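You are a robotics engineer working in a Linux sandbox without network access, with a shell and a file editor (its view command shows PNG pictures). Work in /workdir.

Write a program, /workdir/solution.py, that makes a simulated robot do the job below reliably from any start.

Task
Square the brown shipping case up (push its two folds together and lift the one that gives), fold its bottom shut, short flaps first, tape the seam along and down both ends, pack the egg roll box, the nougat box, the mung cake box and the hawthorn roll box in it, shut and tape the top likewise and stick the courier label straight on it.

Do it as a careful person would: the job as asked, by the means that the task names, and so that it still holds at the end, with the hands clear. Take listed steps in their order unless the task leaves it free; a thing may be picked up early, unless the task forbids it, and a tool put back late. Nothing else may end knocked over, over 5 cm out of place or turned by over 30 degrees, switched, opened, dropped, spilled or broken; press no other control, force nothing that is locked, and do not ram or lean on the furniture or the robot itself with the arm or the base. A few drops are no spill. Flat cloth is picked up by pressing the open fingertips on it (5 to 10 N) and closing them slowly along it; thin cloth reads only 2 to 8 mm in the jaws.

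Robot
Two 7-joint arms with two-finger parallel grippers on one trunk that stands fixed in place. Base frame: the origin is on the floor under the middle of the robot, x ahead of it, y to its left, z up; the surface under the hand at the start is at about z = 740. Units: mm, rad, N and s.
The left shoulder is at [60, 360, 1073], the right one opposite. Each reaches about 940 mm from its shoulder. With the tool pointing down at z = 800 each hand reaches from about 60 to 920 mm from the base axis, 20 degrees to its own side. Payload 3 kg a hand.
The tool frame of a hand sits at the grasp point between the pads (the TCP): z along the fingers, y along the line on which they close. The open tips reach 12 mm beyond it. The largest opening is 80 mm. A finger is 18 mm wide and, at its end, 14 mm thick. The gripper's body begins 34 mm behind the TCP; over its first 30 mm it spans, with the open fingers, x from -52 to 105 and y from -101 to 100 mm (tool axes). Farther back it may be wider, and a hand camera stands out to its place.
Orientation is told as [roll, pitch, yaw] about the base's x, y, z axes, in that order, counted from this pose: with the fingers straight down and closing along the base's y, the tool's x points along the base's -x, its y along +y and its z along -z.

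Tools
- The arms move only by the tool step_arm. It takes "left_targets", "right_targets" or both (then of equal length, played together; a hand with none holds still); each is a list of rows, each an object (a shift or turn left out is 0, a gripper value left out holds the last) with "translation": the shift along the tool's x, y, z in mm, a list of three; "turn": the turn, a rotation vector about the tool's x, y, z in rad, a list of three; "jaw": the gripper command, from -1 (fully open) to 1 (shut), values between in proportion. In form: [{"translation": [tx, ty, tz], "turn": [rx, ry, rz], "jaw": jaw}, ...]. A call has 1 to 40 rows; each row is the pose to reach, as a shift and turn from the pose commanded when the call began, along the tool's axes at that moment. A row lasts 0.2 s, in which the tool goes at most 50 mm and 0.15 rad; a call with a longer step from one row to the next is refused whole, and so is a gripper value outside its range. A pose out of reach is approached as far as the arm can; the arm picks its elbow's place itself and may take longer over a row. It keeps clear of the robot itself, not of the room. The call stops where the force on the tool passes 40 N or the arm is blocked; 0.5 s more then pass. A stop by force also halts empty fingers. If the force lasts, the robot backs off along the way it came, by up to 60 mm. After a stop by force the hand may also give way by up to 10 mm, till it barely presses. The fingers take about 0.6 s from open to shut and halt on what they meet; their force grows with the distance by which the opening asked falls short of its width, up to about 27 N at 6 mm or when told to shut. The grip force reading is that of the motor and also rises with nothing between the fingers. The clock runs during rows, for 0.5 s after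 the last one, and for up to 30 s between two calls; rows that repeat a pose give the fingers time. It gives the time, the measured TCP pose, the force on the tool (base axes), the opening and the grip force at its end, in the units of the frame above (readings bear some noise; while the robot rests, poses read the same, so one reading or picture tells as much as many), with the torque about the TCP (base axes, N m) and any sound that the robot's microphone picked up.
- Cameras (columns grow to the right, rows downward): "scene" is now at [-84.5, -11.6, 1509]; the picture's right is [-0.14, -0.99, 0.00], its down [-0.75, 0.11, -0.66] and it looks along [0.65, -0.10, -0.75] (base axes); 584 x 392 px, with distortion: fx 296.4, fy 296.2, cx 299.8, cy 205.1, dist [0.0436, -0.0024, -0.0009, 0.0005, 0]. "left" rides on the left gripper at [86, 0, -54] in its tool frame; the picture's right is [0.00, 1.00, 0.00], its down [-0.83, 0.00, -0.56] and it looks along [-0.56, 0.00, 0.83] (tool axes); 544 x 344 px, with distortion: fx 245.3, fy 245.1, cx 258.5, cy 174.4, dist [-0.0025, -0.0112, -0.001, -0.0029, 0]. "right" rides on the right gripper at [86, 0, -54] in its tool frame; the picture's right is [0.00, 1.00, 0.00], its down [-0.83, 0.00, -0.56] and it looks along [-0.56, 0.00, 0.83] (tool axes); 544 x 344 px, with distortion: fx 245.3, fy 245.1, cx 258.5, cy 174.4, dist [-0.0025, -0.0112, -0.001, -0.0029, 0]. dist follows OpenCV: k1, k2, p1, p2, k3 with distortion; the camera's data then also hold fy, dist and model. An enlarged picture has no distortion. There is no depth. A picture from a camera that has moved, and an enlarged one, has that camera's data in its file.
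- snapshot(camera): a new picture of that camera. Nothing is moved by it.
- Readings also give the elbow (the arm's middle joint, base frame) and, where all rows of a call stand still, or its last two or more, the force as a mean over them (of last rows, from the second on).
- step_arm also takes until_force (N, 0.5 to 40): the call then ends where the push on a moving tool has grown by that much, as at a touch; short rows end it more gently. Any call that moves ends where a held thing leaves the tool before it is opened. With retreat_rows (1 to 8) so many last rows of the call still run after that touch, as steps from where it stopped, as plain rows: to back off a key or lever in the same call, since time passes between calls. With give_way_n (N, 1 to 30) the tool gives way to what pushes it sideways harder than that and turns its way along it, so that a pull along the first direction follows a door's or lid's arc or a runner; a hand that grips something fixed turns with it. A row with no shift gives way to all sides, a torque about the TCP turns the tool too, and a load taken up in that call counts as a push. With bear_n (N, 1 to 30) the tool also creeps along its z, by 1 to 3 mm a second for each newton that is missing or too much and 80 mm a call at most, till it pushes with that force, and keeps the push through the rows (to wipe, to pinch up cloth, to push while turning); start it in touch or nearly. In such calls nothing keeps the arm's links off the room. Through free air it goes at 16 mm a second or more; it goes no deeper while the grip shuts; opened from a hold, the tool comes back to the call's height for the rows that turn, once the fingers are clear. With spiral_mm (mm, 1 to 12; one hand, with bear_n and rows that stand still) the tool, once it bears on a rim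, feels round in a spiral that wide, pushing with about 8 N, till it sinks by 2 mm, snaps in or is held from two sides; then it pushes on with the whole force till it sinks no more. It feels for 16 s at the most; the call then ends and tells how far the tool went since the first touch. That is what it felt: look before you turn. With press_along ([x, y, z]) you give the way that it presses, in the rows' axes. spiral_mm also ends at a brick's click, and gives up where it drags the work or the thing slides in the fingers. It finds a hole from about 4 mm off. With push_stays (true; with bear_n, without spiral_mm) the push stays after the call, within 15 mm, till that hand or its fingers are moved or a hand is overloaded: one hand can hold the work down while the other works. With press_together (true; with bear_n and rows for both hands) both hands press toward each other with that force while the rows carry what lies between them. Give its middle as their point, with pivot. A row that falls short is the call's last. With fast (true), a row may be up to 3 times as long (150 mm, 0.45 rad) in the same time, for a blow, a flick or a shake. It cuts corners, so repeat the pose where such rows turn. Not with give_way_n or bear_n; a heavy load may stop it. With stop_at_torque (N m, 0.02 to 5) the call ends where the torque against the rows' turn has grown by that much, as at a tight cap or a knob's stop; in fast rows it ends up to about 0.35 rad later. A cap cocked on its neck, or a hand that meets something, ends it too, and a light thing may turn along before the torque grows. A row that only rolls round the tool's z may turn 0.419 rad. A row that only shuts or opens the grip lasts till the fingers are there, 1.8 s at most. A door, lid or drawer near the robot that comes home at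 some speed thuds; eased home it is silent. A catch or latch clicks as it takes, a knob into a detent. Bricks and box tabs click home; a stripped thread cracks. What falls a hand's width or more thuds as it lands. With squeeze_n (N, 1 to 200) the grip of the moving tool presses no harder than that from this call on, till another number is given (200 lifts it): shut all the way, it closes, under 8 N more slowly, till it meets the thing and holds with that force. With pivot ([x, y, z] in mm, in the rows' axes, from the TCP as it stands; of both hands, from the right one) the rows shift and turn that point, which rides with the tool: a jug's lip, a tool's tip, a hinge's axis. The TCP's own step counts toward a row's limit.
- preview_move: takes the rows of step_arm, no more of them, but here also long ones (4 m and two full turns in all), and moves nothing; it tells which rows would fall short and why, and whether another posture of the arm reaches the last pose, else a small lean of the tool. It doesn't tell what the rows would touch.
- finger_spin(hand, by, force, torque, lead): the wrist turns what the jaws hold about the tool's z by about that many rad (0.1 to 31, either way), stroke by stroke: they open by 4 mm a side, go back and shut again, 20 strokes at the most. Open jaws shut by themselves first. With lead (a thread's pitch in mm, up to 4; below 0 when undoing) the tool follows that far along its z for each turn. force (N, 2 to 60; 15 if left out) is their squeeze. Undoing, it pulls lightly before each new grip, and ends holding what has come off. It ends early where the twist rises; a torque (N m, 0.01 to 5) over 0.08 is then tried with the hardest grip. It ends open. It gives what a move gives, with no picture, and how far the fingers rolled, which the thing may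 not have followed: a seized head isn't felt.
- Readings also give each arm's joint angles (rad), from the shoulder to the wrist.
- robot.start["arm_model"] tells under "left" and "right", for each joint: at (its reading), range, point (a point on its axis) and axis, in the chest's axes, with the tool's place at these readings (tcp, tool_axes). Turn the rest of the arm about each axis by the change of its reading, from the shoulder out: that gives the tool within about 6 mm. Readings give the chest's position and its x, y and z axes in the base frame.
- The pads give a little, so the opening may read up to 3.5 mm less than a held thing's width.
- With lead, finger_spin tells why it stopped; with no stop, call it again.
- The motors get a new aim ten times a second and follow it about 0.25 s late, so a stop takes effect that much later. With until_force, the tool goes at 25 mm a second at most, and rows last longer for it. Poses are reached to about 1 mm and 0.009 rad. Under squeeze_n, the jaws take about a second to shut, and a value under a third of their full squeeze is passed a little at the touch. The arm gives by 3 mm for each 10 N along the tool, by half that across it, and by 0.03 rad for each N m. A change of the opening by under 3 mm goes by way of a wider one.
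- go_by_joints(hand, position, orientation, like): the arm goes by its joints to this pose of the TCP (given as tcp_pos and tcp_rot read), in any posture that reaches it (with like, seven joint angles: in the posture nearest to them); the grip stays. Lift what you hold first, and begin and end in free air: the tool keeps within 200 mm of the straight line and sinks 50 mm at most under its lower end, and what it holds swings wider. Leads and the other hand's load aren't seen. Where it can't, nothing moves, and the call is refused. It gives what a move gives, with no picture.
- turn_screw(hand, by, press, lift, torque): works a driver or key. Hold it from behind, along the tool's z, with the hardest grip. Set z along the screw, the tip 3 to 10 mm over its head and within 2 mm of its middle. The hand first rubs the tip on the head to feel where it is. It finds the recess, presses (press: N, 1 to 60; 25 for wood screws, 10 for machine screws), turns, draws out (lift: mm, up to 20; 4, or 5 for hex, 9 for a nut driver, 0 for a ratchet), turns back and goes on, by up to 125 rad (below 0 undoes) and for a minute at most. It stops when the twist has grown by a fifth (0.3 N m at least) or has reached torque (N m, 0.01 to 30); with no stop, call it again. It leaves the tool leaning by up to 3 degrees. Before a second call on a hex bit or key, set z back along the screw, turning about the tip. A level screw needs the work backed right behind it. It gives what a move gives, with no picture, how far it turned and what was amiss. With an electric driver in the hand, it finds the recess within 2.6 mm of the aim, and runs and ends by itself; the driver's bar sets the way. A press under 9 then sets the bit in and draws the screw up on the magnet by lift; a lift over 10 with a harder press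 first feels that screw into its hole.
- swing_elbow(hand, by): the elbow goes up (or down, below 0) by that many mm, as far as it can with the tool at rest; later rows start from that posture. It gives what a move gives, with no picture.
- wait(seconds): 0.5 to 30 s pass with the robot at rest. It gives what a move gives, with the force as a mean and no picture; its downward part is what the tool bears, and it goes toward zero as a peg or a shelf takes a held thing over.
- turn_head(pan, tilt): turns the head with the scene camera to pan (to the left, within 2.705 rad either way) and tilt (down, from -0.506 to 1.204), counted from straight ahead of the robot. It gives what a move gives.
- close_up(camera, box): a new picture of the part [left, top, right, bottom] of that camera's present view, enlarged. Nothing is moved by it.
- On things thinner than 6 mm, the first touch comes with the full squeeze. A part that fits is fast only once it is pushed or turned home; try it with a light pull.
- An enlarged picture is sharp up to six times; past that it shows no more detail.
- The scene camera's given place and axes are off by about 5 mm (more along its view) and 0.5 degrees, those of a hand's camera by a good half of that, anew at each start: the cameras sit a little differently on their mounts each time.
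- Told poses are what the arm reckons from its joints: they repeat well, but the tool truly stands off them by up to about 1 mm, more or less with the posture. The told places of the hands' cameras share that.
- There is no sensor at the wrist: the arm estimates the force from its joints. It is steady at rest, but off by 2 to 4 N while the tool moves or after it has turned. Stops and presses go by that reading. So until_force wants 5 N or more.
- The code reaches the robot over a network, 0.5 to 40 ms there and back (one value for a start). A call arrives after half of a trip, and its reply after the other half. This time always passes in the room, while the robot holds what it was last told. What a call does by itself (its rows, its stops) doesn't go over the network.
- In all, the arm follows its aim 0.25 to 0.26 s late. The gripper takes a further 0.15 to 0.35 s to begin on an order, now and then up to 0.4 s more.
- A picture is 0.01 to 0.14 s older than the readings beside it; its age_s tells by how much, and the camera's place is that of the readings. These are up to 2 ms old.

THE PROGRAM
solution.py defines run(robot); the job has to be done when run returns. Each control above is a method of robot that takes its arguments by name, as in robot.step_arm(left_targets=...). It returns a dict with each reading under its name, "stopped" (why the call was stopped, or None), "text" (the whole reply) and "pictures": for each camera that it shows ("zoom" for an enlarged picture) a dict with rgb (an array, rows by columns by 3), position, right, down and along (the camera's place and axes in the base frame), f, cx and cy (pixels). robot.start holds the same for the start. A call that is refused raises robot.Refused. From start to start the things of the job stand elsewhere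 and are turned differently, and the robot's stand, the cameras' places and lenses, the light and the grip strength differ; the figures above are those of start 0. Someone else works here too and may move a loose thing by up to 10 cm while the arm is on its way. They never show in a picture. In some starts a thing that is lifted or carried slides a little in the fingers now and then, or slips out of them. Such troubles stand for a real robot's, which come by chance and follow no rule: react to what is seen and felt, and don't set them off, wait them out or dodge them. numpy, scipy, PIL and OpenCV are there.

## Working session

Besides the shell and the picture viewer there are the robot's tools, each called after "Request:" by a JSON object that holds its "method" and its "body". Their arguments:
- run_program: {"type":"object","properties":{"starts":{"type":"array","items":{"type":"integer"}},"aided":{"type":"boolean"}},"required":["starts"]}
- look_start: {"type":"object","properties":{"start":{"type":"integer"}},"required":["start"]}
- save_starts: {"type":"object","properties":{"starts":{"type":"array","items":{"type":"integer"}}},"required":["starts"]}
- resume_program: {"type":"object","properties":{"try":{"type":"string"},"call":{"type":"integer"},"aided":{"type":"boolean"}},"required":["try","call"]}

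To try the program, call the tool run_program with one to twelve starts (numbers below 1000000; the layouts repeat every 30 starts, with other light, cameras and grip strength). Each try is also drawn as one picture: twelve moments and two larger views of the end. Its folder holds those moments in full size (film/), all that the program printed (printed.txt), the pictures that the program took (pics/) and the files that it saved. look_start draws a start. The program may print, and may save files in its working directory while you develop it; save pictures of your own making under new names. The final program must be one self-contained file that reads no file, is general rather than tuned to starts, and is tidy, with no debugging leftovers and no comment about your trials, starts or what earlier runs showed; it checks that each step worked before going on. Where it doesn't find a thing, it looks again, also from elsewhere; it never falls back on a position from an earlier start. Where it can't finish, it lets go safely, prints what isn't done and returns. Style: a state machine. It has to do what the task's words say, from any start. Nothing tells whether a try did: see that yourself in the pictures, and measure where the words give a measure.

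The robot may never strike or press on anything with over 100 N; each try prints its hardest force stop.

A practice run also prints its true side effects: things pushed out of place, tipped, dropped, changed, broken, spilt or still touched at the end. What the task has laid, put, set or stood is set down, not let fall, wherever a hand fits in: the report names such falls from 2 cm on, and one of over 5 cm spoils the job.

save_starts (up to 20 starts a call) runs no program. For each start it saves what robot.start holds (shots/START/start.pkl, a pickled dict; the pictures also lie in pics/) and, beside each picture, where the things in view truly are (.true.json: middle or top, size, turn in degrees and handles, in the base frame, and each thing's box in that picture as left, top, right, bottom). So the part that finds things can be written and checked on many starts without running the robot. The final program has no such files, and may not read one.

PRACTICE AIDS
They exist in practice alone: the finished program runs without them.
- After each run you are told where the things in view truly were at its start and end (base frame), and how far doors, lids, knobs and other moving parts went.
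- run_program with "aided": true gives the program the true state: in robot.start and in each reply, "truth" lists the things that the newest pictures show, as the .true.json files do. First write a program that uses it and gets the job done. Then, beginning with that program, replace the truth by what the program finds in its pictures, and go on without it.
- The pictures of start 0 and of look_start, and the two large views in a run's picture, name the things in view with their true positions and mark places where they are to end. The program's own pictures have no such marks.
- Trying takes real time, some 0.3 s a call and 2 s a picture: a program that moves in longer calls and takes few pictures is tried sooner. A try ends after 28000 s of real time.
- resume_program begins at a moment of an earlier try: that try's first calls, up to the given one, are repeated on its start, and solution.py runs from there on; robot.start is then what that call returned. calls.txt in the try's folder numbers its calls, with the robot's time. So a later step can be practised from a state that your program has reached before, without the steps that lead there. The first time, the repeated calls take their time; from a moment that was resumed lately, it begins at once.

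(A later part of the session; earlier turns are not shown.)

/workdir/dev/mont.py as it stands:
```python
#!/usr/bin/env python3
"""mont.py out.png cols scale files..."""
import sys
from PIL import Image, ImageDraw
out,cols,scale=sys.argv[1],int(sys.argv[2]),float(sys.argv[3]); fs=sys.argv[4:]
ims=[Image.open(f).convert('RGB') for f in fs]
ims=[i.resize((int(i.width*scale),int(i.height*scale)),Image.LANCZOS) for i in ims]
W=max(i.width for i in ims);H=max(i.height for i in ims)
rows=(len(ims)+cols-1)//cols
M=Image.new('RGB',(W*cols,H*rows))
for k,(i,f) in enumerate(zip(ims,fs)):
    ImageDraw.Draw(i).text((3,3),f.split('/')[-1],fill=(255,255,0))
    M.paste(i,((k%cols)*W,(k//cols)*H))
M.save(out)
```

View /tmp/a.png

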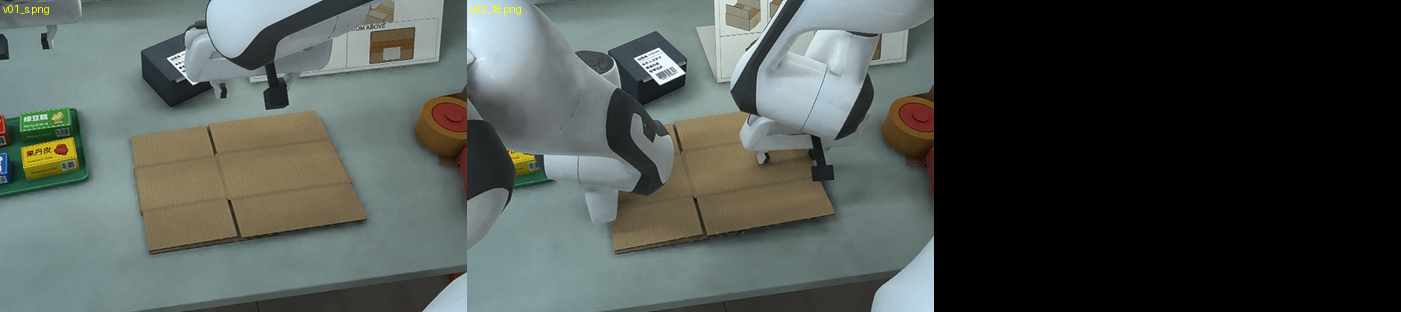

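```bash
cd /workdir; ls; cat dev/lib.py; cat dev/mk.sh dev/show.sh; ls runs
```

```text
dev
pics
runs
shots
solution.py
start0
import numpy as np
from scipy.spatial.transform import Rotation as Rot
np.set_printoptions(precision=1,suppress=True,linewidth=200)
R0=np.diag([-1.,1.,-1.])
Z=np.array([0,0,1.])
rad=np.radians
def rpy2R(r): return Rot.from_euler('xyz',r).as_matrix()@R0
def R2rpy(R): return Rot.from_matrix(R@R0.T).as_euler('xyz')
def unit(v): v=np.asarray(v,float); return v/np.linalg.norm(v)
def rot(axis,deg): return Rot.from_rotvec(unit(axis)*rad(deg)).as_matrix()
def frame(z,x):
    """tool axes with fingers along z and the camera side towards x"""
    z=unit(z); x=np.asarray(x,float); x=unit(x-z*(x@z)); return np.c_[x,np.cross(z,x),z]
def look_pose(cam,target,up):
    a=unit(np.array(target)-np.array(cam,float)); r=unit(np.cross(a,up)); d=np.cross(a,r)
    C=np.c_[r,d,a]; Ct=np.c_[[0,1,0],[-.827,0,-.562],[-.562,0,.827]]
    R=C@Ct.T; R=Rot.from_matrix(R).as_matrix()
    return np.array(cam)-R@np.array([86,0,-54.]),R
_log=open('log.txt','w')
def log(*a): print(*a,file=_log,flush=True)
class Rig:
    def __init__(s,robot):
        s.r=robot; s.last=robot.start; s.p={}; s.R={}; s.n=0
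        if 'left_tcp_pos' not in s.last: s.last=robot.wait(seconds=0.5); s.n+=1
        for h in('left','right'): s.sync(h)
    def sync(s,h): s.p[h],s.R[h]=s.pose(h)
    def pose(s,h): return np.array(s.last[h+'_tcp_pos'],float),rpy2R(s.last[h+'_tcp_rot'])
    def force(s,h): return np.array(s.last.get(h+'_mean force') or s.last[h+'_force'])
    def gap(s,h): return s.last[h+'_finger_gap']
    def call(s,name,**kw):
        r=getattr(s.r,name)(**kw); s.n+=1
        if 'left_tcp_pos' in r: s.last=r
        if r.get('stopped'): log('  STOP',s.n,name,r['stopped'][:90])
        for k in r:
            if 'sound' in k or 'heard' in k: log('  SOUND',s.n,k,r[k])
        return r
    def go(s,h,p,R,like=None):
        kw={} if like is None else {'like':list(map(float,like))}
        r=s.call('go_by_joints',hand=h,position=list(map(float,p)),orientation=list(map(float,R2rpy(R))),**kw)
        s.p[h],s.R[h]=np.array(p,float),R
        if r['stopped']: s.sync(h)
        return r
    def move(s,left=None,right=None,step=40,turn=0.13,hold=0,**kw):
        """left/right: lists of (p,R[,jaw]); None keeps the last value"""
        paths={h:w for h,w in(('left',left),('right',right)) if w is not None}
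        paths={h:(w if isinstance(w,list) else [w]) for h,w in paths.items()}
        N=max(map(len,paths.values())); cur={h:(s.p[h],s.R[h]) for h in paths}; rows={h:[] for h in paths}
        for i in range(N):
            seg={}; n=1
            for h,w in paths.items():
                t=w[min(i,len(w)-1)]; p=cur[h][0] if t[0] is None else np.array(t[0],float); R=cur[h][1] if t[1] is None else t[1]
                rv=Rot.from_matrix(cur[h][1].T@R).as_rotvec(); seg[h]=(p,R,rv,t[2] if len(t)>2 else None)
                n=max(n,int(np.ceil(np.linalg.norm(p-cur[h][0])/step)),int(np.ceil(np.linalg.norm(rv)/turn)))
            for h,(p,R,rv,j) in seg.items():
                p0,Q=cur[h]
                for k in range(1,n+1): rows[h].append((p0+(p-p0)*k/n,Q@Rot.from_rotvec(rv*k/n).as_matrix(),j))
                cur[h]=(p,R)
        for h in rows: rows[h]+=[rows[h][-1]]*hold
        while True:
            n=min(40,len(next(iter(rows.values()))))
            for h in rows:
                for k in range(n):
                    if Rot.from_matrix(s.R[h].T@rows[h][k][1]).magnitude()>2.8: n=k; break
            args={}
            for h in rows:
                L=[]
                for p,R,j in rows[h][:n]:
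                    d={'translation':(s.R[h].T@(p-s.p[h])).tolist(),'turn':Rot.from_matrix(s.R[h].T@R).as_rotvec().tolist()}
                    if j is not None: d['jaw']=float(1-j/40)
                    L.append(d)
                args[h+'_targets']=L
            r=s.call('step_arm',**args,**kw)
            for h in rows:
                s.p[h],s.R[h]=rows[h][n-1][:2]; rows[h]=rows[h][n:]
                e=np.linalg.norm(s.pose(h)[0]-s.p[h]); a=Rot.from_matrix(s.pose(h)[1].T@s.R[h]).magnitude()
                if r['stopped'] or 'bear_n' in kw: s.sync(h)
                elif e>18 or a>.15: log('  OFF',h,round(e,1),round(a,3),r['text'].split('\n')[-1]); s.sync(h)
            if r['stopped'] or not rows[h]: return r
    def state(s,tag=''):
        log(f'#{s.n} {tag}',*[f"{h[0].upper()} {s.pose(h)[0]} F{s.force(h)} g{s.gap(h)}" for h in('left','right')])
    def joints(s): log('   q',s.last['left_joint angles'],s.last['right_joint angles'])
    def truth(s,r):
        return {t['name'].replace('brown shipping ',''):t for t in r.get('truth',[])}
    def snap(s,tag='',cam='scene',box=None):
        r=s.call('snapshot',camera=cam) if box is None else s.call('close_up',camera=cam,box=box)
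        T=s.truth(r); s.state(tag)
        from PIL import Image
        s.k=getattr(s,'k',0)+1
        Image.fromarray(next(iter(r['pictures'].values()))['rgb']).save(f'v{s.k:02d}_{tag.replace(" ","_")}.png')
        sh=lambda n:''.join(w[0] if w not in('back','bottom') else {'back':'b','bottom':'B'}[w] for w in n.split()[1:])
        c=T.get('case',{})
        log('     case',c.get('centre'),c.get('yaw'),c.get('tilt'),' '.join(f"{sh(n)}={t['now']:.0f}" for n,t in sorted(T.items()) if 'now' in t))
        return T
    def zoom(s,tag,p,w=200,cam='scene'):
        c=s.cam if hasattr(s,'cam') else None
        if c is None: c=s.cam=s.call('snapshot',camera='scene')['pictures']['scene']
        d=np.array(p)-c['position']; u=c['cx']+c['f']*(d@c['right'])/(d@c['along']); v=c['cy']+c['f']*(d@c['down'])/(d@c['along'])
        return s.snap(tag,box=[int(u-w/2),int(v-w/3),int(u+w/2),int(v+w/3)])

def cframe(T):
    c=T['case']; yaw=rad(c['yaw']); e=np.array([np.cos(yaw),np.sin(yaw),0]); f=np.cross(Z,e)
    return np.array([*c['centre'][:2],740.]),e,f
def tilt(d,t,cam=1): return frame(-Z*np.cos(rad(t))+d*np.sin(rad(t)),cam*(d*np.cos(rad(t))+Z*np.sin(rad(t))))
def arc(e,t): return e*np.cos(rad(t))+Z*np.sin(rad(t))
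#!/bin/bash
cd /workdir; cat dev/lib.py "$@" > solution.py; python3 -m py_compile solution.py && rm -rf __pycache__
#!/bin/bash
# show.sh [cols] [scale] [glob] : latest run's log + montage /tmp/a.png
cd /workdir; d=$(ls -d runs/*/ | sort -V | tail -1); f=$(find $d -name log.txt | head -1); dd=$(dirname $f)
echo $d; grep -v "^left_\|^right_\|^chest\|^head" $f | cut -c1-230; tail -5 $d/printed.txt
ls $dd/${3:-v*}.png >/dev/null 2>&1 && dev/mont.py /tmp/a.png ${1:-3} ${2:-0.9} $dd/${3:-v*}.png
002_start1
003_start0
004_start0
005_start0
006_start0
007_start0
008_start0
009_start0
010_start0
011_start0
012_start0
013_start0
014_start0
015_start0
016_start0
```

```bash
cd /workdir; cat dev/e2.py; ls dev; cat shots/0/pics/*scene*.true.json | head -150
```

```text
def run(robot):
    g=Rig(robot); V=[470,-200,800]
    T=g.zoom('s',V,260)
    O,e,f=cframe(T); O=O-1.5*e; A=O-110*e; B=O+110*e; C=O+260*e
    RL=tilt(e,0)
    RR=frame(-arc(e,83),-f)      # tool y points left (-e)
    tip=np.array([0,-40,12.])    # inner edge of the outer finger's tip
    g.move(left=(A-25*e+90*Z,RL,40),right=(C+20*e+90*Z-RR@tip,RR,80))
    g.move(left=(A-15*e+14*Z,RL),right=(C+10*e+4*Z-RR@tip,RR),step=15,hold=2); g.state('down')
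    def wp(t,sq,dn=0):
        tl=np.interp(t,[12,85],[0,54]); R=tilt(e,tl); sh=np.interp(t,[20,70],[0,100])*e
        h=np.interp(tl,[0,20,45,54],[2,8,16,24])
        corner=A+sh+h*Z+e*(h-3.5)/np.tan(rad(max(t,45)))*np.interp(t,[20,50],[0,1])-e*np.interp(t,[20,90],[0,3.5])
        Cc=B+sh+3.5*Z+150*arc(e,t)+np.interp(t,[0,90,180],[0,3.5,0])*e
        return (corner-R@[8,0,12]+sq*e,R),(Cc-sq*e-(4.7+dn)*Z-.5*e-RR@tip,RR)
    def seq(L,tag,left=True):
        W=[wp(*a) for a in L]; g.move(left=[w[0] for w in W] if left else None,right=[w[1] for w in W],step=5,turn=.06,hold=2); return g.zoom(tag,V,260)
    T=seq([(2,8),(4,8),(6,8),(8,7)],'t8')
    if T['case left wall']['now']<4: return
    seq([(10,6),(15,4),(20,3)]+[(t,2,np.interp(t,[25,60],[0,3])) for t in range(25,61,5)],'t60')
    seq([(t,1,np.interp(t,[65,80],[4,7])) for t in range(65,86,5)],'t85')
    g.move(left=[(g.p['left']-30*e,None),(g.p['left']-120*e+150*Z,None)],step=15); g.zoom('leftoff',V,260)
    seq([(t,0,7) for t in range(90,121,5)],'t120',False)
    seq([(t,0,5) for t in range(125,166,5)],'t165',False)
    seq([(t,0,np.interp(t,[100,160],[0,4])) for t in range(160,99,-5)],'back',False)
    g.move(right=[(g.p['right']+60*e+20*Z,RR),(g.p['right']+100*e+40*Z,RR)],step=10,hold=5); T=g.zoom('rel',V,260)
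e1.py
e2.py
e2b.py
e3.py
lib.py
lib0.py
mk.sh
mont.py
show.sh
{"time_s": 0.0, "things": [{"name": "brown shipping case", "centre": [445.0, -214.0, 742.0], "size": [220.0, 101.0, 4.0], "yaw": -74.0, "tilt": 0, "foot_top_z": [740.0, 743.0]}, {"name": "egg roll box", "centre": [613.0, 237.0, 767.0], "size": [92.0, 48.0, 38.0], "yaw": -82.0, "tilt": 0, "foot_top_z": [748.0, 786.0], "box": [176, 192, 209, 215]}, {"name": "brown shipping case inside", "top": [402.0, -226.0, 818.0], "size": [208.0, 138.0], "yaw": -74.0}, {"name": "nougat box", "centre": [530.0, 229.0, 763.0], "size": [92.0, 48.0, 30.0], "yaw": -87.0, "tilt": 0, "foot_top_z": [748.0, 778.0], "box": [176, 213, 210, 235]}, {"name": "mung cake box", "centre": [624.0, 119.0, 765.0], "size": [92.0, 48.0, 34.0], "yaw": -88.0, "tilt": 0, "foot_top_z": [748.0, 782.0], "box": [214, 188, 244, 208]}, {"name": "hawthorn roll box", "centre": [541.0, 111.0, 766.0], "size": [92.0, 48.0, 36.0], "yaw": -83.0, "tilt": 0, "foot_top_z": [748.0, 784.0], "box": [215, 204, 248, 228]}, {"name": "courier label", "centre": [695.0, -169.0, 815.0], "size": [60.0, 90.0, 0.0], "yaw": -65.0, "tilt": 0, "foot_top_z": [814.0, 816.0], "box": [296, 155, 325, 175]}, {"name": "brown shipping case back wall", "centre": [485.0, -358.0, 751.0], "moves": "turns", "axis": [-0.96, -0.27, 0.0], "pivot": [514.0, -464.0, 749.0], "now": 178.0, "shut_open": [90.0, 0.0], "box": [340, 196, 416, 240]}, {"name": "brown shipping case back top flap", "centre": [571.0, -334.0, 751.0], "handles": [[599.0, -326.0, 751.0]], "moves": "turns", "axis": [-0.27, 0.96, 0.0], "pivot": [534.0, -344.0, 751.0], "now": 0.0, "shut_open": [90.0, 0.0], "box": [330, 182, 395, 215]}, {"name": "brown shipping case back bottom flap", "centre": [399.0, -382.0, 751.0], "handles": [[380.0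, -424.0, 751.0]], "moves": "turns", "axis": [0.27, -0.96, 0.0], "pivot": [436.0, -372.0, 751.0], "now": 0.0, "shut_open": [90.0, 0.0], "box": [358, 218, 431, 259]}, {"name": "green order tray", "centre": [577.0, 174.0, 746.0], "size": [180.0, 240.0, 13.0], "yaw": -175.0, "tilt": 0, "foot_top_z": [740.0, 753.0], "box": [174, 188, 253, 243]}, {"name": "brown shipping case front top flap", "centre": [530.0, -190.0, 742.0], "handles": [[559.0, -182.0, 742.0]], "moves": "turns", "axis": [0.27, -0.96, 0.0], "pivot": [494.0, -200.0, 742.0], "now": 0.0, "shut_open": [90.0, 0.0], "box": [291, 201, 340, 231]}, {"name": "brown shipping case left wall", "centre": [435.0, -180.0, 748.0], "moves": "turns", "axis": [-0.96, -0.27, 0.0], "pivot": [455.0, -252.0, 749.0], "now": 2.0, "shut_open": [90.0, 0.0], "box": [299, 217, 356, 257]}, {"name": "brown shipping case front bottom flap", "centre": [359.0, -237.0, 742.0], "handles": [[321.0, -211.0, 742.0]], "moves": "turns", "axis": [-0.27, 0.96, 0.0], "pivot": [396.0, -227.0, 742.0], "now": 0.0, "shut_open": [90.0, 0.0], "box": [314, 240, 390, 280]}, {"name": "brown shipping case left top flap", "centre": [517.0, -157.0, 748.0], "handles": [[546.0, -149.0, 748.0]], "moves": "turns", "axis": [-0.27, 0.96, -0.03], "pivot": [480.0, -167.0, 748.0], "now": 0.0, "shut_open": [90.0, 0.0], "box": [291, 201, 340, 232]}, {"name": "brown shipping case left bottom flap", "centre": [354.0, -202.0, 748.0], "handles": [[331.0, -234.0, 749.0]], "moves": "turns", "axis": [0.27, -0.96, 0.03], "pivot": [390.0, -192.0, 748.0], "now": 0.0, "shut_open": [90.0, 0.0], "box": [313, 239, 369, 278]}]}
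```

View /workdir/start0/pics/000_scene.png

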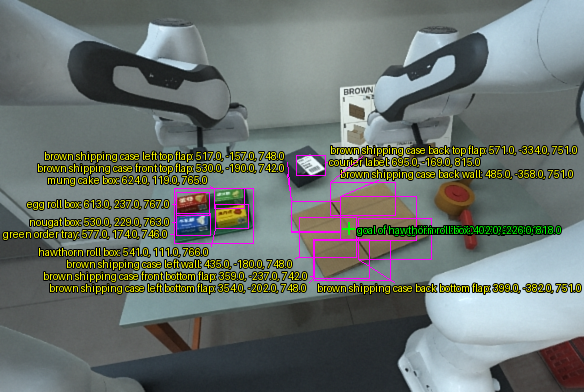

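```bash
cd /workdir; cat dev/e1.py dev/e2b.py dev/e3.py; cat runs/014_start0/calls.txt | head -30; ls pics; ls runs/014_start0 runs/014_start0/*/ | head -60
```

```text
def cframe(T):
    c=T['case']; yaw=rad(c['yaw']); e=np.array([np.cos(yaw),np.sin(yaw),0]); f=np.cross(Z,e)
    return np.array([*c['centre'][:2],740.]),e,f
def run(robot):
    g=Rig(robot); T=g.truth(robot.start); O,e,f=cframe(T)
    M=O+75*e
    R=frame(-Z,-f)
    g.move(right=[(M+120*Z,R,80),(M+35*Z,R)])
    g.move(right=(M+10*Z,R),until_force=5,step=2); g.state('on')
    z=g.p['right'][2]-3
    g.move(right=([M[0],M[1],z],R),hold=3); g.state('pressed')
    g.move(right=([470,-215,z],R0),step=10,turn=.03,hold=2); g.state('dragged')
    g.move(right=([470,-215,z+200],R0))
    T=g.zoom('drag',M+50*Z,260); O,e,f=cframe(T)
    A=O-110*e; B=O+110*e; C=O+260*e
    tl=30;tr=15
    RL=frame(-Z*np.cos(rad(tl))+e*np.sin(rad(tl)),e)
    RR=frame(-Z*np.cos(rad(tr))-e*np.sin(rad(tr)),-e)
    g.move(left=(A-40*e+120*Z,RL,50),right=(C+30*e+120*Z,RR,50)); g.joints()
    g.move(left=(A-30*e+22*Z,RL),right=(C+30*e+22*Z,RR))
    r=g.move(left=(A-30*e,RL),until_force=5,step=2); g.state('L table')
    r=g.move(right=(C+30*e,RR),until_force=5,step=2); g.state('R table')
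    zl=g.p['left'][2]+1; zr=g.p['right'][2]+1
    g.move(left=(A-30*e+(zl-740)*Z,RL),right=(C+30*e+(zr-740)*Z,RR),hold=2)
    g.move(left=(A-14*e+(zl-740)*Z,RL),hold=2); g.state('stop')
    r=g.move(right=(C-10*e+(zr-740)*Z,RR),until_force=7,step=2); g.state('touch')
    g.move(right=(g.p['right']-4*e,RR),hold=3); g.zoom('touch',B+50*Z,260)
    p=g.p['right']; off=p-C; log('off',off)
    for ths in [(2,4,6,8,10,12),(15,20,25,30),(40,50,60),(70,80,90)]:
        g.move(right=[(B+150*(e*np.cos(rad(t))+Z*np.sin(rad(t)))+off-e*min(t,10)*.3-Z*min(t/2,20),RR) for t in ths],step=6,hold=2)
        g.zoom(f't{ths[-1]}',B+50*Z,260)
    g.move(right=(g.p['right']+150*e,RR),step=10,hold=5); g.zoom('rel',B+50*Z,260)
    g.call('wait',seconds=5); g.zoom('rel5',B+50*Z,260)
def run(robot):
    g=Rig(robot); V=[470,-200,800]; e=np.array([0.017,-1,0])
    def hold_rel(tag):
        p=g.p['right'].copy(); R=g.R['right']
        g.move(right=[(p+60*e-10*Z,R),(p+130*e-30*Z,R)],step=10,hold=5); T=g.zoom(tag,V,260)
    g.move(left=(g.p['left']-8*Z,None),step=3)
    g.zoom('t90',V,260)
    for i in range(3): g.call('wait',seconds=30)
    g.zoom('held',V,260)
    for k in range(3):
        g.move(right=(g.p['right']-10*e-2*Z,None),step=3,hold=2); g.zoom(f'more{k}',V,260)
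    hold_rel('rel')
    g.move(left=[(g.p['left']-30*e,None),(g.p['left']-120*e+150*Z,None)],step=15); g.zoom('leftoff',V,260)
def run(robot):
    import cv2
    from PIL import Image
    g=Rig(robot)
    P=np.array([500,-200,950.])
    g.go('left',*look_pose([500,250,1020],P+70*Z,[0,0,-1]))
    g.go('right',P,R0); p,R=g.pose('right')
    def pr(c,X):
        d=X-c['position']; return (c['cx']+c['f']*(d@c['right'])/(d@c['along']),c['cy']+c['f']*(d@c['down'])/(d@c['along']))
    c=g.call('snapshot',camera='left')['pictures']['left']
    for zc,w in((-130,280),(-50,140)):
        u,v=pr(c,p+R@[20,0,zc]); z=g.call('close_up',camera='left',box=[int(u-w/2),int(v-w/3),int(u+w/2),int(v+w/3)])['pictures']['zoom']
        im=cv2.resize(z['rgb'],None,fx=1.5,fy=1.5)
        for s in range(-120,121,20):
            for t in range(-300,21,20):
                X=np.array([s,0,t]); q=np.array(pr(z,p+R@X))*1.5
                cv2.circle(im,tuple(map(int,q)),2,(255,0,0) if s==0 or t==0 else (255,255,0) if s%100==0 or t%100==0 else (0,160,255),-1)
        Image.fromarray(im[::-1,::-1]).save(f'v{-zc}.png')
1 2.2 s step_arm
2 4.2 s step_arm
3 5.5 s step_arm
4 8.4 s step_arm
5 10.0 s step_arm
6 10.0 s snapshot
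7 10.1 s close_up
8 13.4 s step_arm
9 15.5 s step_arm
10 23.3 s step_arm
11 23.4 s close_up
12 29.2 s step_arm
13 29.2 s close_up
14 32.8 s step_arm
15 32.8 s close_up
16 37.6 s step_arm
17 37.6 s close_up
18 44.8 s step_arm
19 44.9 s close_up
20 53.6 s step_arm
21 57.4 s step_arm
22 57.4 s close_up
23 60.6 s step_arm
24 60.6 s close_up
25 81.4 s wait
26 81.4 s close_up
runs/014_start0:
calls.txt
film
film.png
log.txt
pics
printed.txt
solution.py
v01_s.png
v02_t60.png
v03_t90.png
v04_leftoff.png
v05_t120.png
v06_t170.png
v07_back.png
v08_rel.png
v09_rel20.png

runs/014_start0/film/:
00_0s.png
01_5s.png
02_10s.png
03_16s.png
04_23s.png
05_29s.png
06_38s.png
07_45s.png
08_54s.png
09_61s.png
10_81s.png
11_81s.png

runs/014_start0/pics/:
007_scene.json
007_scene.png
008_zoom.json
008_zoom.png
014_zoom.json
014_zoom.png
017_zoom.json
017_zoom.png
019_zoom.json
019_zoom.png
022_zoom.json
022_zoom.png
025_zoom.json
025_zoom.png
029_zoom.json
029_zoom.png
032_zoom.json
032_zoom.png
035_zoom.json
035_zoom.png
```

```bash
cd /workdir; cat runs/014_start0/log.txt | cut -c1-220; sed -n '/^def run/,$p' runs/014_start0/solution.py; dev/mont.py /tmp/a.png 3 0.9 runs/014_start0/v*.png
```

```text
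#2 s L [ 530.6  118.2 1034.3] F[ 0.5 -0.2  0.1] g79.9 R [ 470.9 -215.   961.9] F[ 1.7 -1.7 -1.7] g79.9
     case [468.0, -145.0, 742.0] -89.0 0 bBf=0 btf=0 bw=178 fBf=0 ftf=0 lBf=0 ltf=0 lw=2
#6 t60 L [467.3 -91.7 756.5] F[-0.3  4.   3. ] g40.0 R [ 472.3 -405.4  874.6] F[ 3.5 -0.3 -0.4] g40.0
     case [471.0, -216.0, 747.0] -89.0 3 bBf=0 btf=0 bw=114 fBf=0 lBf=0 ltf=0 lw=66 rBf=-0 rw=66
#8 t90 L [ 467.7 -135.8  764.8] F[0.9 3.9 0.2] g40.0 R [ 471.8 -382.   895.1] F[ 3.   0.5 -0. ] g40.0
     case [472.0, -260.0, 753.0] -89.0 6 bBf=0 btf=0 bw=84 fBf=0 lBf=0 ltf=0 lw=96 rBf=-0 rw=96
#10 leftoff L [465.6 -16.2 915.8] F[ 0.5 -0.8  2. ] g40.0 R [ 472.  -382.7  894.1] F[ 4.5  0.9 -3.4] g40.0
     case [471.0, -186.0, 742.0] -88.0 0 bBf=0 btf=0 bw=147 fBf=0 ftf=0 lBf=0 ltf=0 lw=33 rBf=-0
#12 t120 L [465.6 -16.3 915.7] F[-0.8 -0.5  2.2] g40.0 R [ 471.  -310.   876.3] F[ 4.2  2.  -3.7] g40.0
     case [471.0, -186.0, 742.0] -88.0 0 bBf=0 btf=0 bw=147 fBf=0 ftf=0 lBf=0 ltf=0 lw=33 rBf=-0
#14 t170 L [465.3 -16.4 915.7] F[0.8 0.  3.8] g40.0 R [ 469.3 -235.6  775.1] F[ 3.1  2.4 -3.6] g40.0
     case [468.0, -149.0, 742.0] -86.0 0 bBf=0 btf=0 bw=174 fBf=0 ftf=0 lBf=0 ltf=0 lw=6 rBf=-0
#17 back L [465.3 -16.5 915.7] F[1.6 0.  2.2] g40.0 R [ 471.8 -399.7  884.8] F[ 4.   2.4 -4.9] g40.0
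     case [468.0, -149.0, 742.0] -86.0 0 bBf=0 btf=0 bw=170 fBf=0 ftf=0 lBf=0 ltf=0 lw=10 rBf=-0
#19 rel L [465.3 -16.5 915.7] F[0.1 1.  3.5] g40.0 R [ 472.8 -459.5  914.6] F[ 4.6  3.  -4.8] g40.0
     case [468.0, -149.0, 742.0] -86.0 0 bBf=0 bw=170 fBf=0 ftf=0 lBf=0 ltf=0 lw=10 rBf=-0
#21 rel20 L [465.3 -16.5 915.7] F[ 0.6 -0.1  2.4] g40.0 R [ 472.8 -459.5  914.6] F[ 4.3  2.7 -4.5] g40.0
     case [468.0, -149.0, 742.0] -86.0 0 bBf=0 bw=170 fBf=0 ftf=0 lBf=0 ltf=0 lw=10 rBf=-0
def run(robot):
    g=Rig(robot); V=[470,-200,800]
    T=g.zoom('s',V,260)
    O,e,f=cframe(T); O=O-1.5*e; A=O-110*e; B=O+110*e; C=O+260*e
    RL=tilt(e,0); RR=tilt(-e,0,1)
    g.move(left=(A-25*e+90*Z,RL,40),right=(C+25*e+90*Z,RR,40))
    g.move(left=(A-15*e+14*Z,RL),right=(C+15*e+14*Z,RR),step=15,hold=2)
    def wp(t,sq,dn=0):
        tl=np.interp(t,[12,88],[0,58]); R=tilt(e,tl); sh=np.interp(t,[20,90],[0,120])*e
        h=np.interp(tl,[0,20,45,58],[2,8,15,26])
        corner=A+sh+h*Z+e*(h-3.5)/np.tan(rad(max(t,45)))*np.interp(t,[20,50],[0,1])-e*np.interp(t,[20,90],[0,3.5])
        Q=tilt(-e,-np.interp(t,[40,85,115,160],[0,22,22,0]))
        Cc=B+sh+3.5*Z+150*arc(e,t)+3.5*arc(e,t-90)
        return (corner-R@[8,0,12]+sq*e,R),(Cc-sq*e-dn*arc(e,t)-Q@[8,0,np.interp(t,[2,30],[9,2])],Q)
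    def seq(L,tag,left=True):
        W=[wp(*a) for a in L]; g.move(left=[w[0] for w in W] if left else None,right=[w[1] for w in W],step=5,turn=.06,hold=2); return g.zoom(tag,V,260)
    seq([(2,8),(4,8),(6,8),(8,7),(10,6),(15,4),(20,3)]+[(t,2,1) for t in range(25,61,5)],'t60')
    seq([(t,1,4) for t in range(65,91,5)],'t90')
    g.move(left=[(g.p['left']-30*e,None),(g.p['left']-120*e+150*Z,None)],step=15); g.zoom('leftoff',V,260)
    seq([(t,0,4) for t in range(95,121,5)],'t120',False)
    seq([(t,0,2) for t in range(125,171,5)],'t170',False)
    seq([(t,0,2) for t in range(165,69,-5)],'back',False)
    g.move(right=[(g.p['right']+60*e+30*Z,RR)],step=10,hold=5); T=g.zoom('rel',V,260)
    g.call('wait',seconds=20); g.zoom('rel20',V,260)
```

View /tmp/a.png

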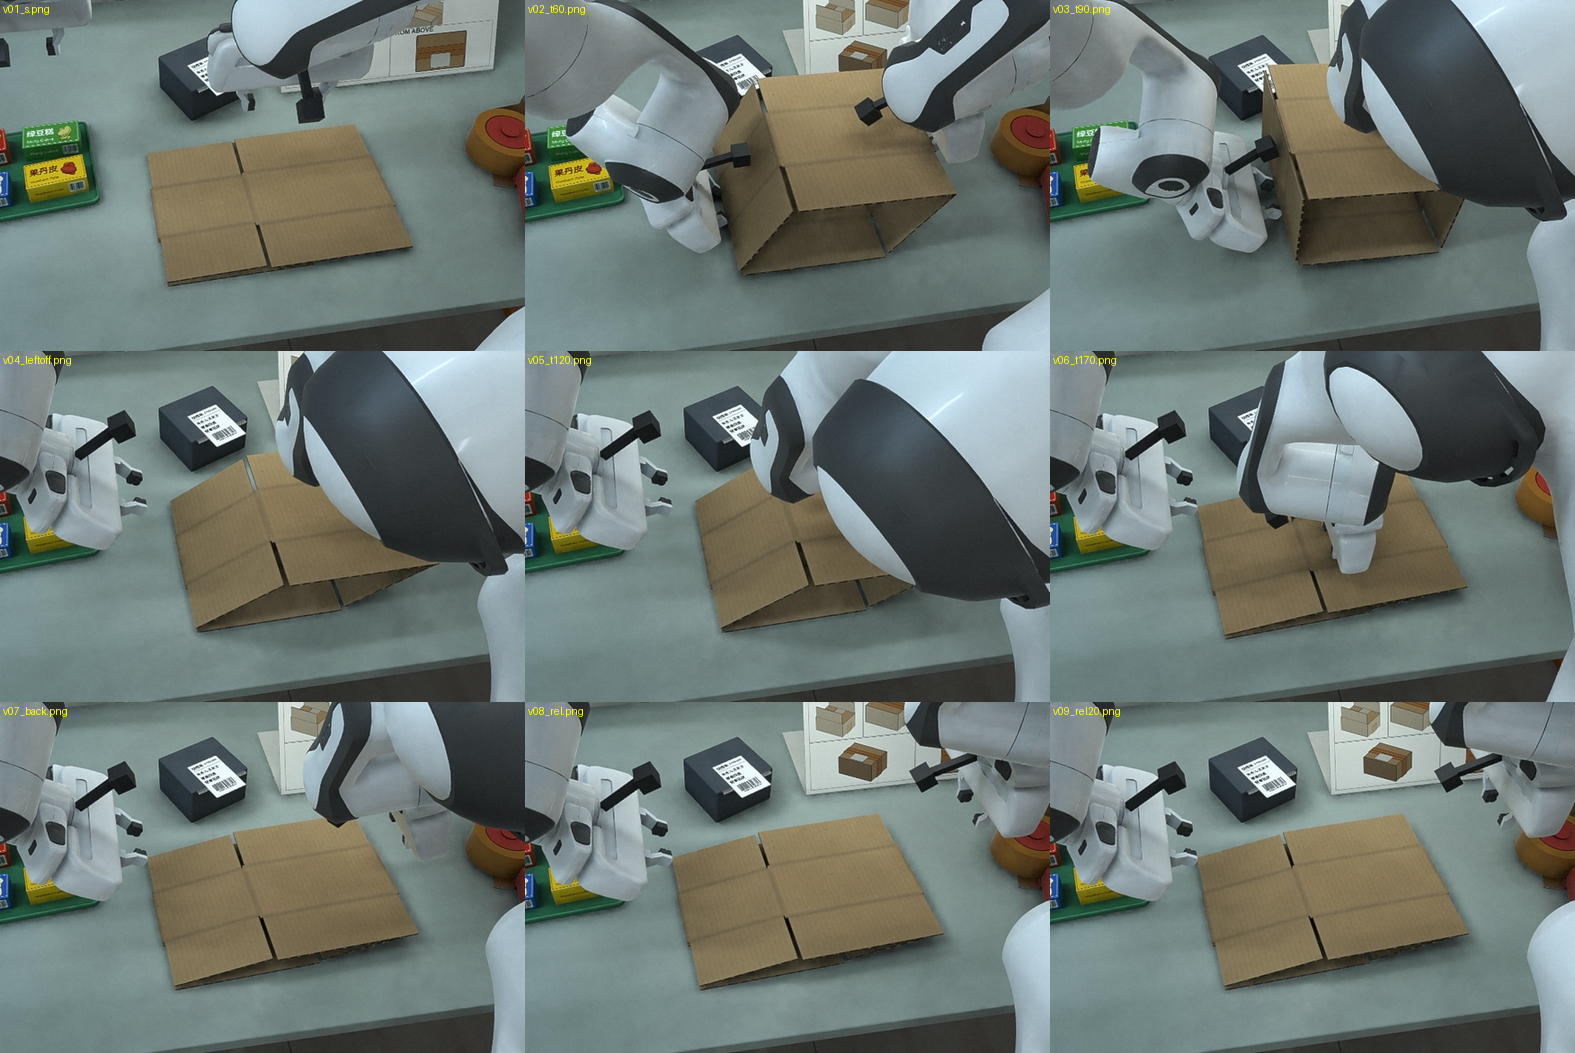

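```bash
cd /workdir; cat > dev/lay.py <<'E'
import json,glob,numpy as np,cv2
S=.33
tiles=[]
names=set()
for s in range(20):
    T={}
    for f in glob.glob(f'shots/{s}/pics/*.true.json'):
        for t in json.load(open(f))['things']: T[t['name']]=t
    names|=set(T)
    im=np.full((int(750*S),int(1250*S),3),255,np.uint8)
    P=lambda x,y:(int((500-y)*S),int((980-x)*S))
    for x in range(300,901,100): cv2.line(im,P(x,500),P(x,-750),(225,225,225))
    for y in range(-700,501,100): cv2.line(im,P(230,y),P(980,y),(225,225,225) if y else (150,150,150))
    for n,t in T.items():
        if 'size' not in t or 'inside' in n: continue
        c=np.array(t.get('centre',t.get('top'))[:2]); a=np.radians(t['yaw']); e=np.array([np.cos(a),np.sin(a)]); f=np.array([-e[1],e[0]]); w,h=t['size'][:2]
        if n=='brown shipping case': c=c+75*e; w,h=370,250
        cv2.polylines(im,[np.array([P(*(c+i*w/2*e+j*h/2*f)) for i,j in((1,1),(1,-1),(-1,-1),(-1,1))])],True,(0,0,200) if 'case' in n else (0,0,0))
    cv2.putText(im,str(s),(5,15),0,.5,(255,0,0))
    tiles.append(im)
print(names)
cv2.imwrite('/tmp/a.png',np.vstack([np.hstack(tiles[i:i+4]) for i in range(0,20,4)]))
E
python3 dev/lay.py; cat runs/014_start0/printed.txt | tail
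```

```text
{'hawthorn roll box', 'brown shipping case front top flap', 'nougat box', 'brown shipping case left top flap', 'brown shipping case back wall', 'brown shipping case back top flap', 'green order tray', 'mung cake box', 'brown shipping case left bottom flap', 'egg roll box', 'label feeder', 'courier label', 'red tape gun', 'brown shipping case back bottom flap', 'brown shipping case front bottom flap', 'brown shipping case inside', 'brown shipping case left wall', 'brown shipping case', 'shipping case leaflet'}
```

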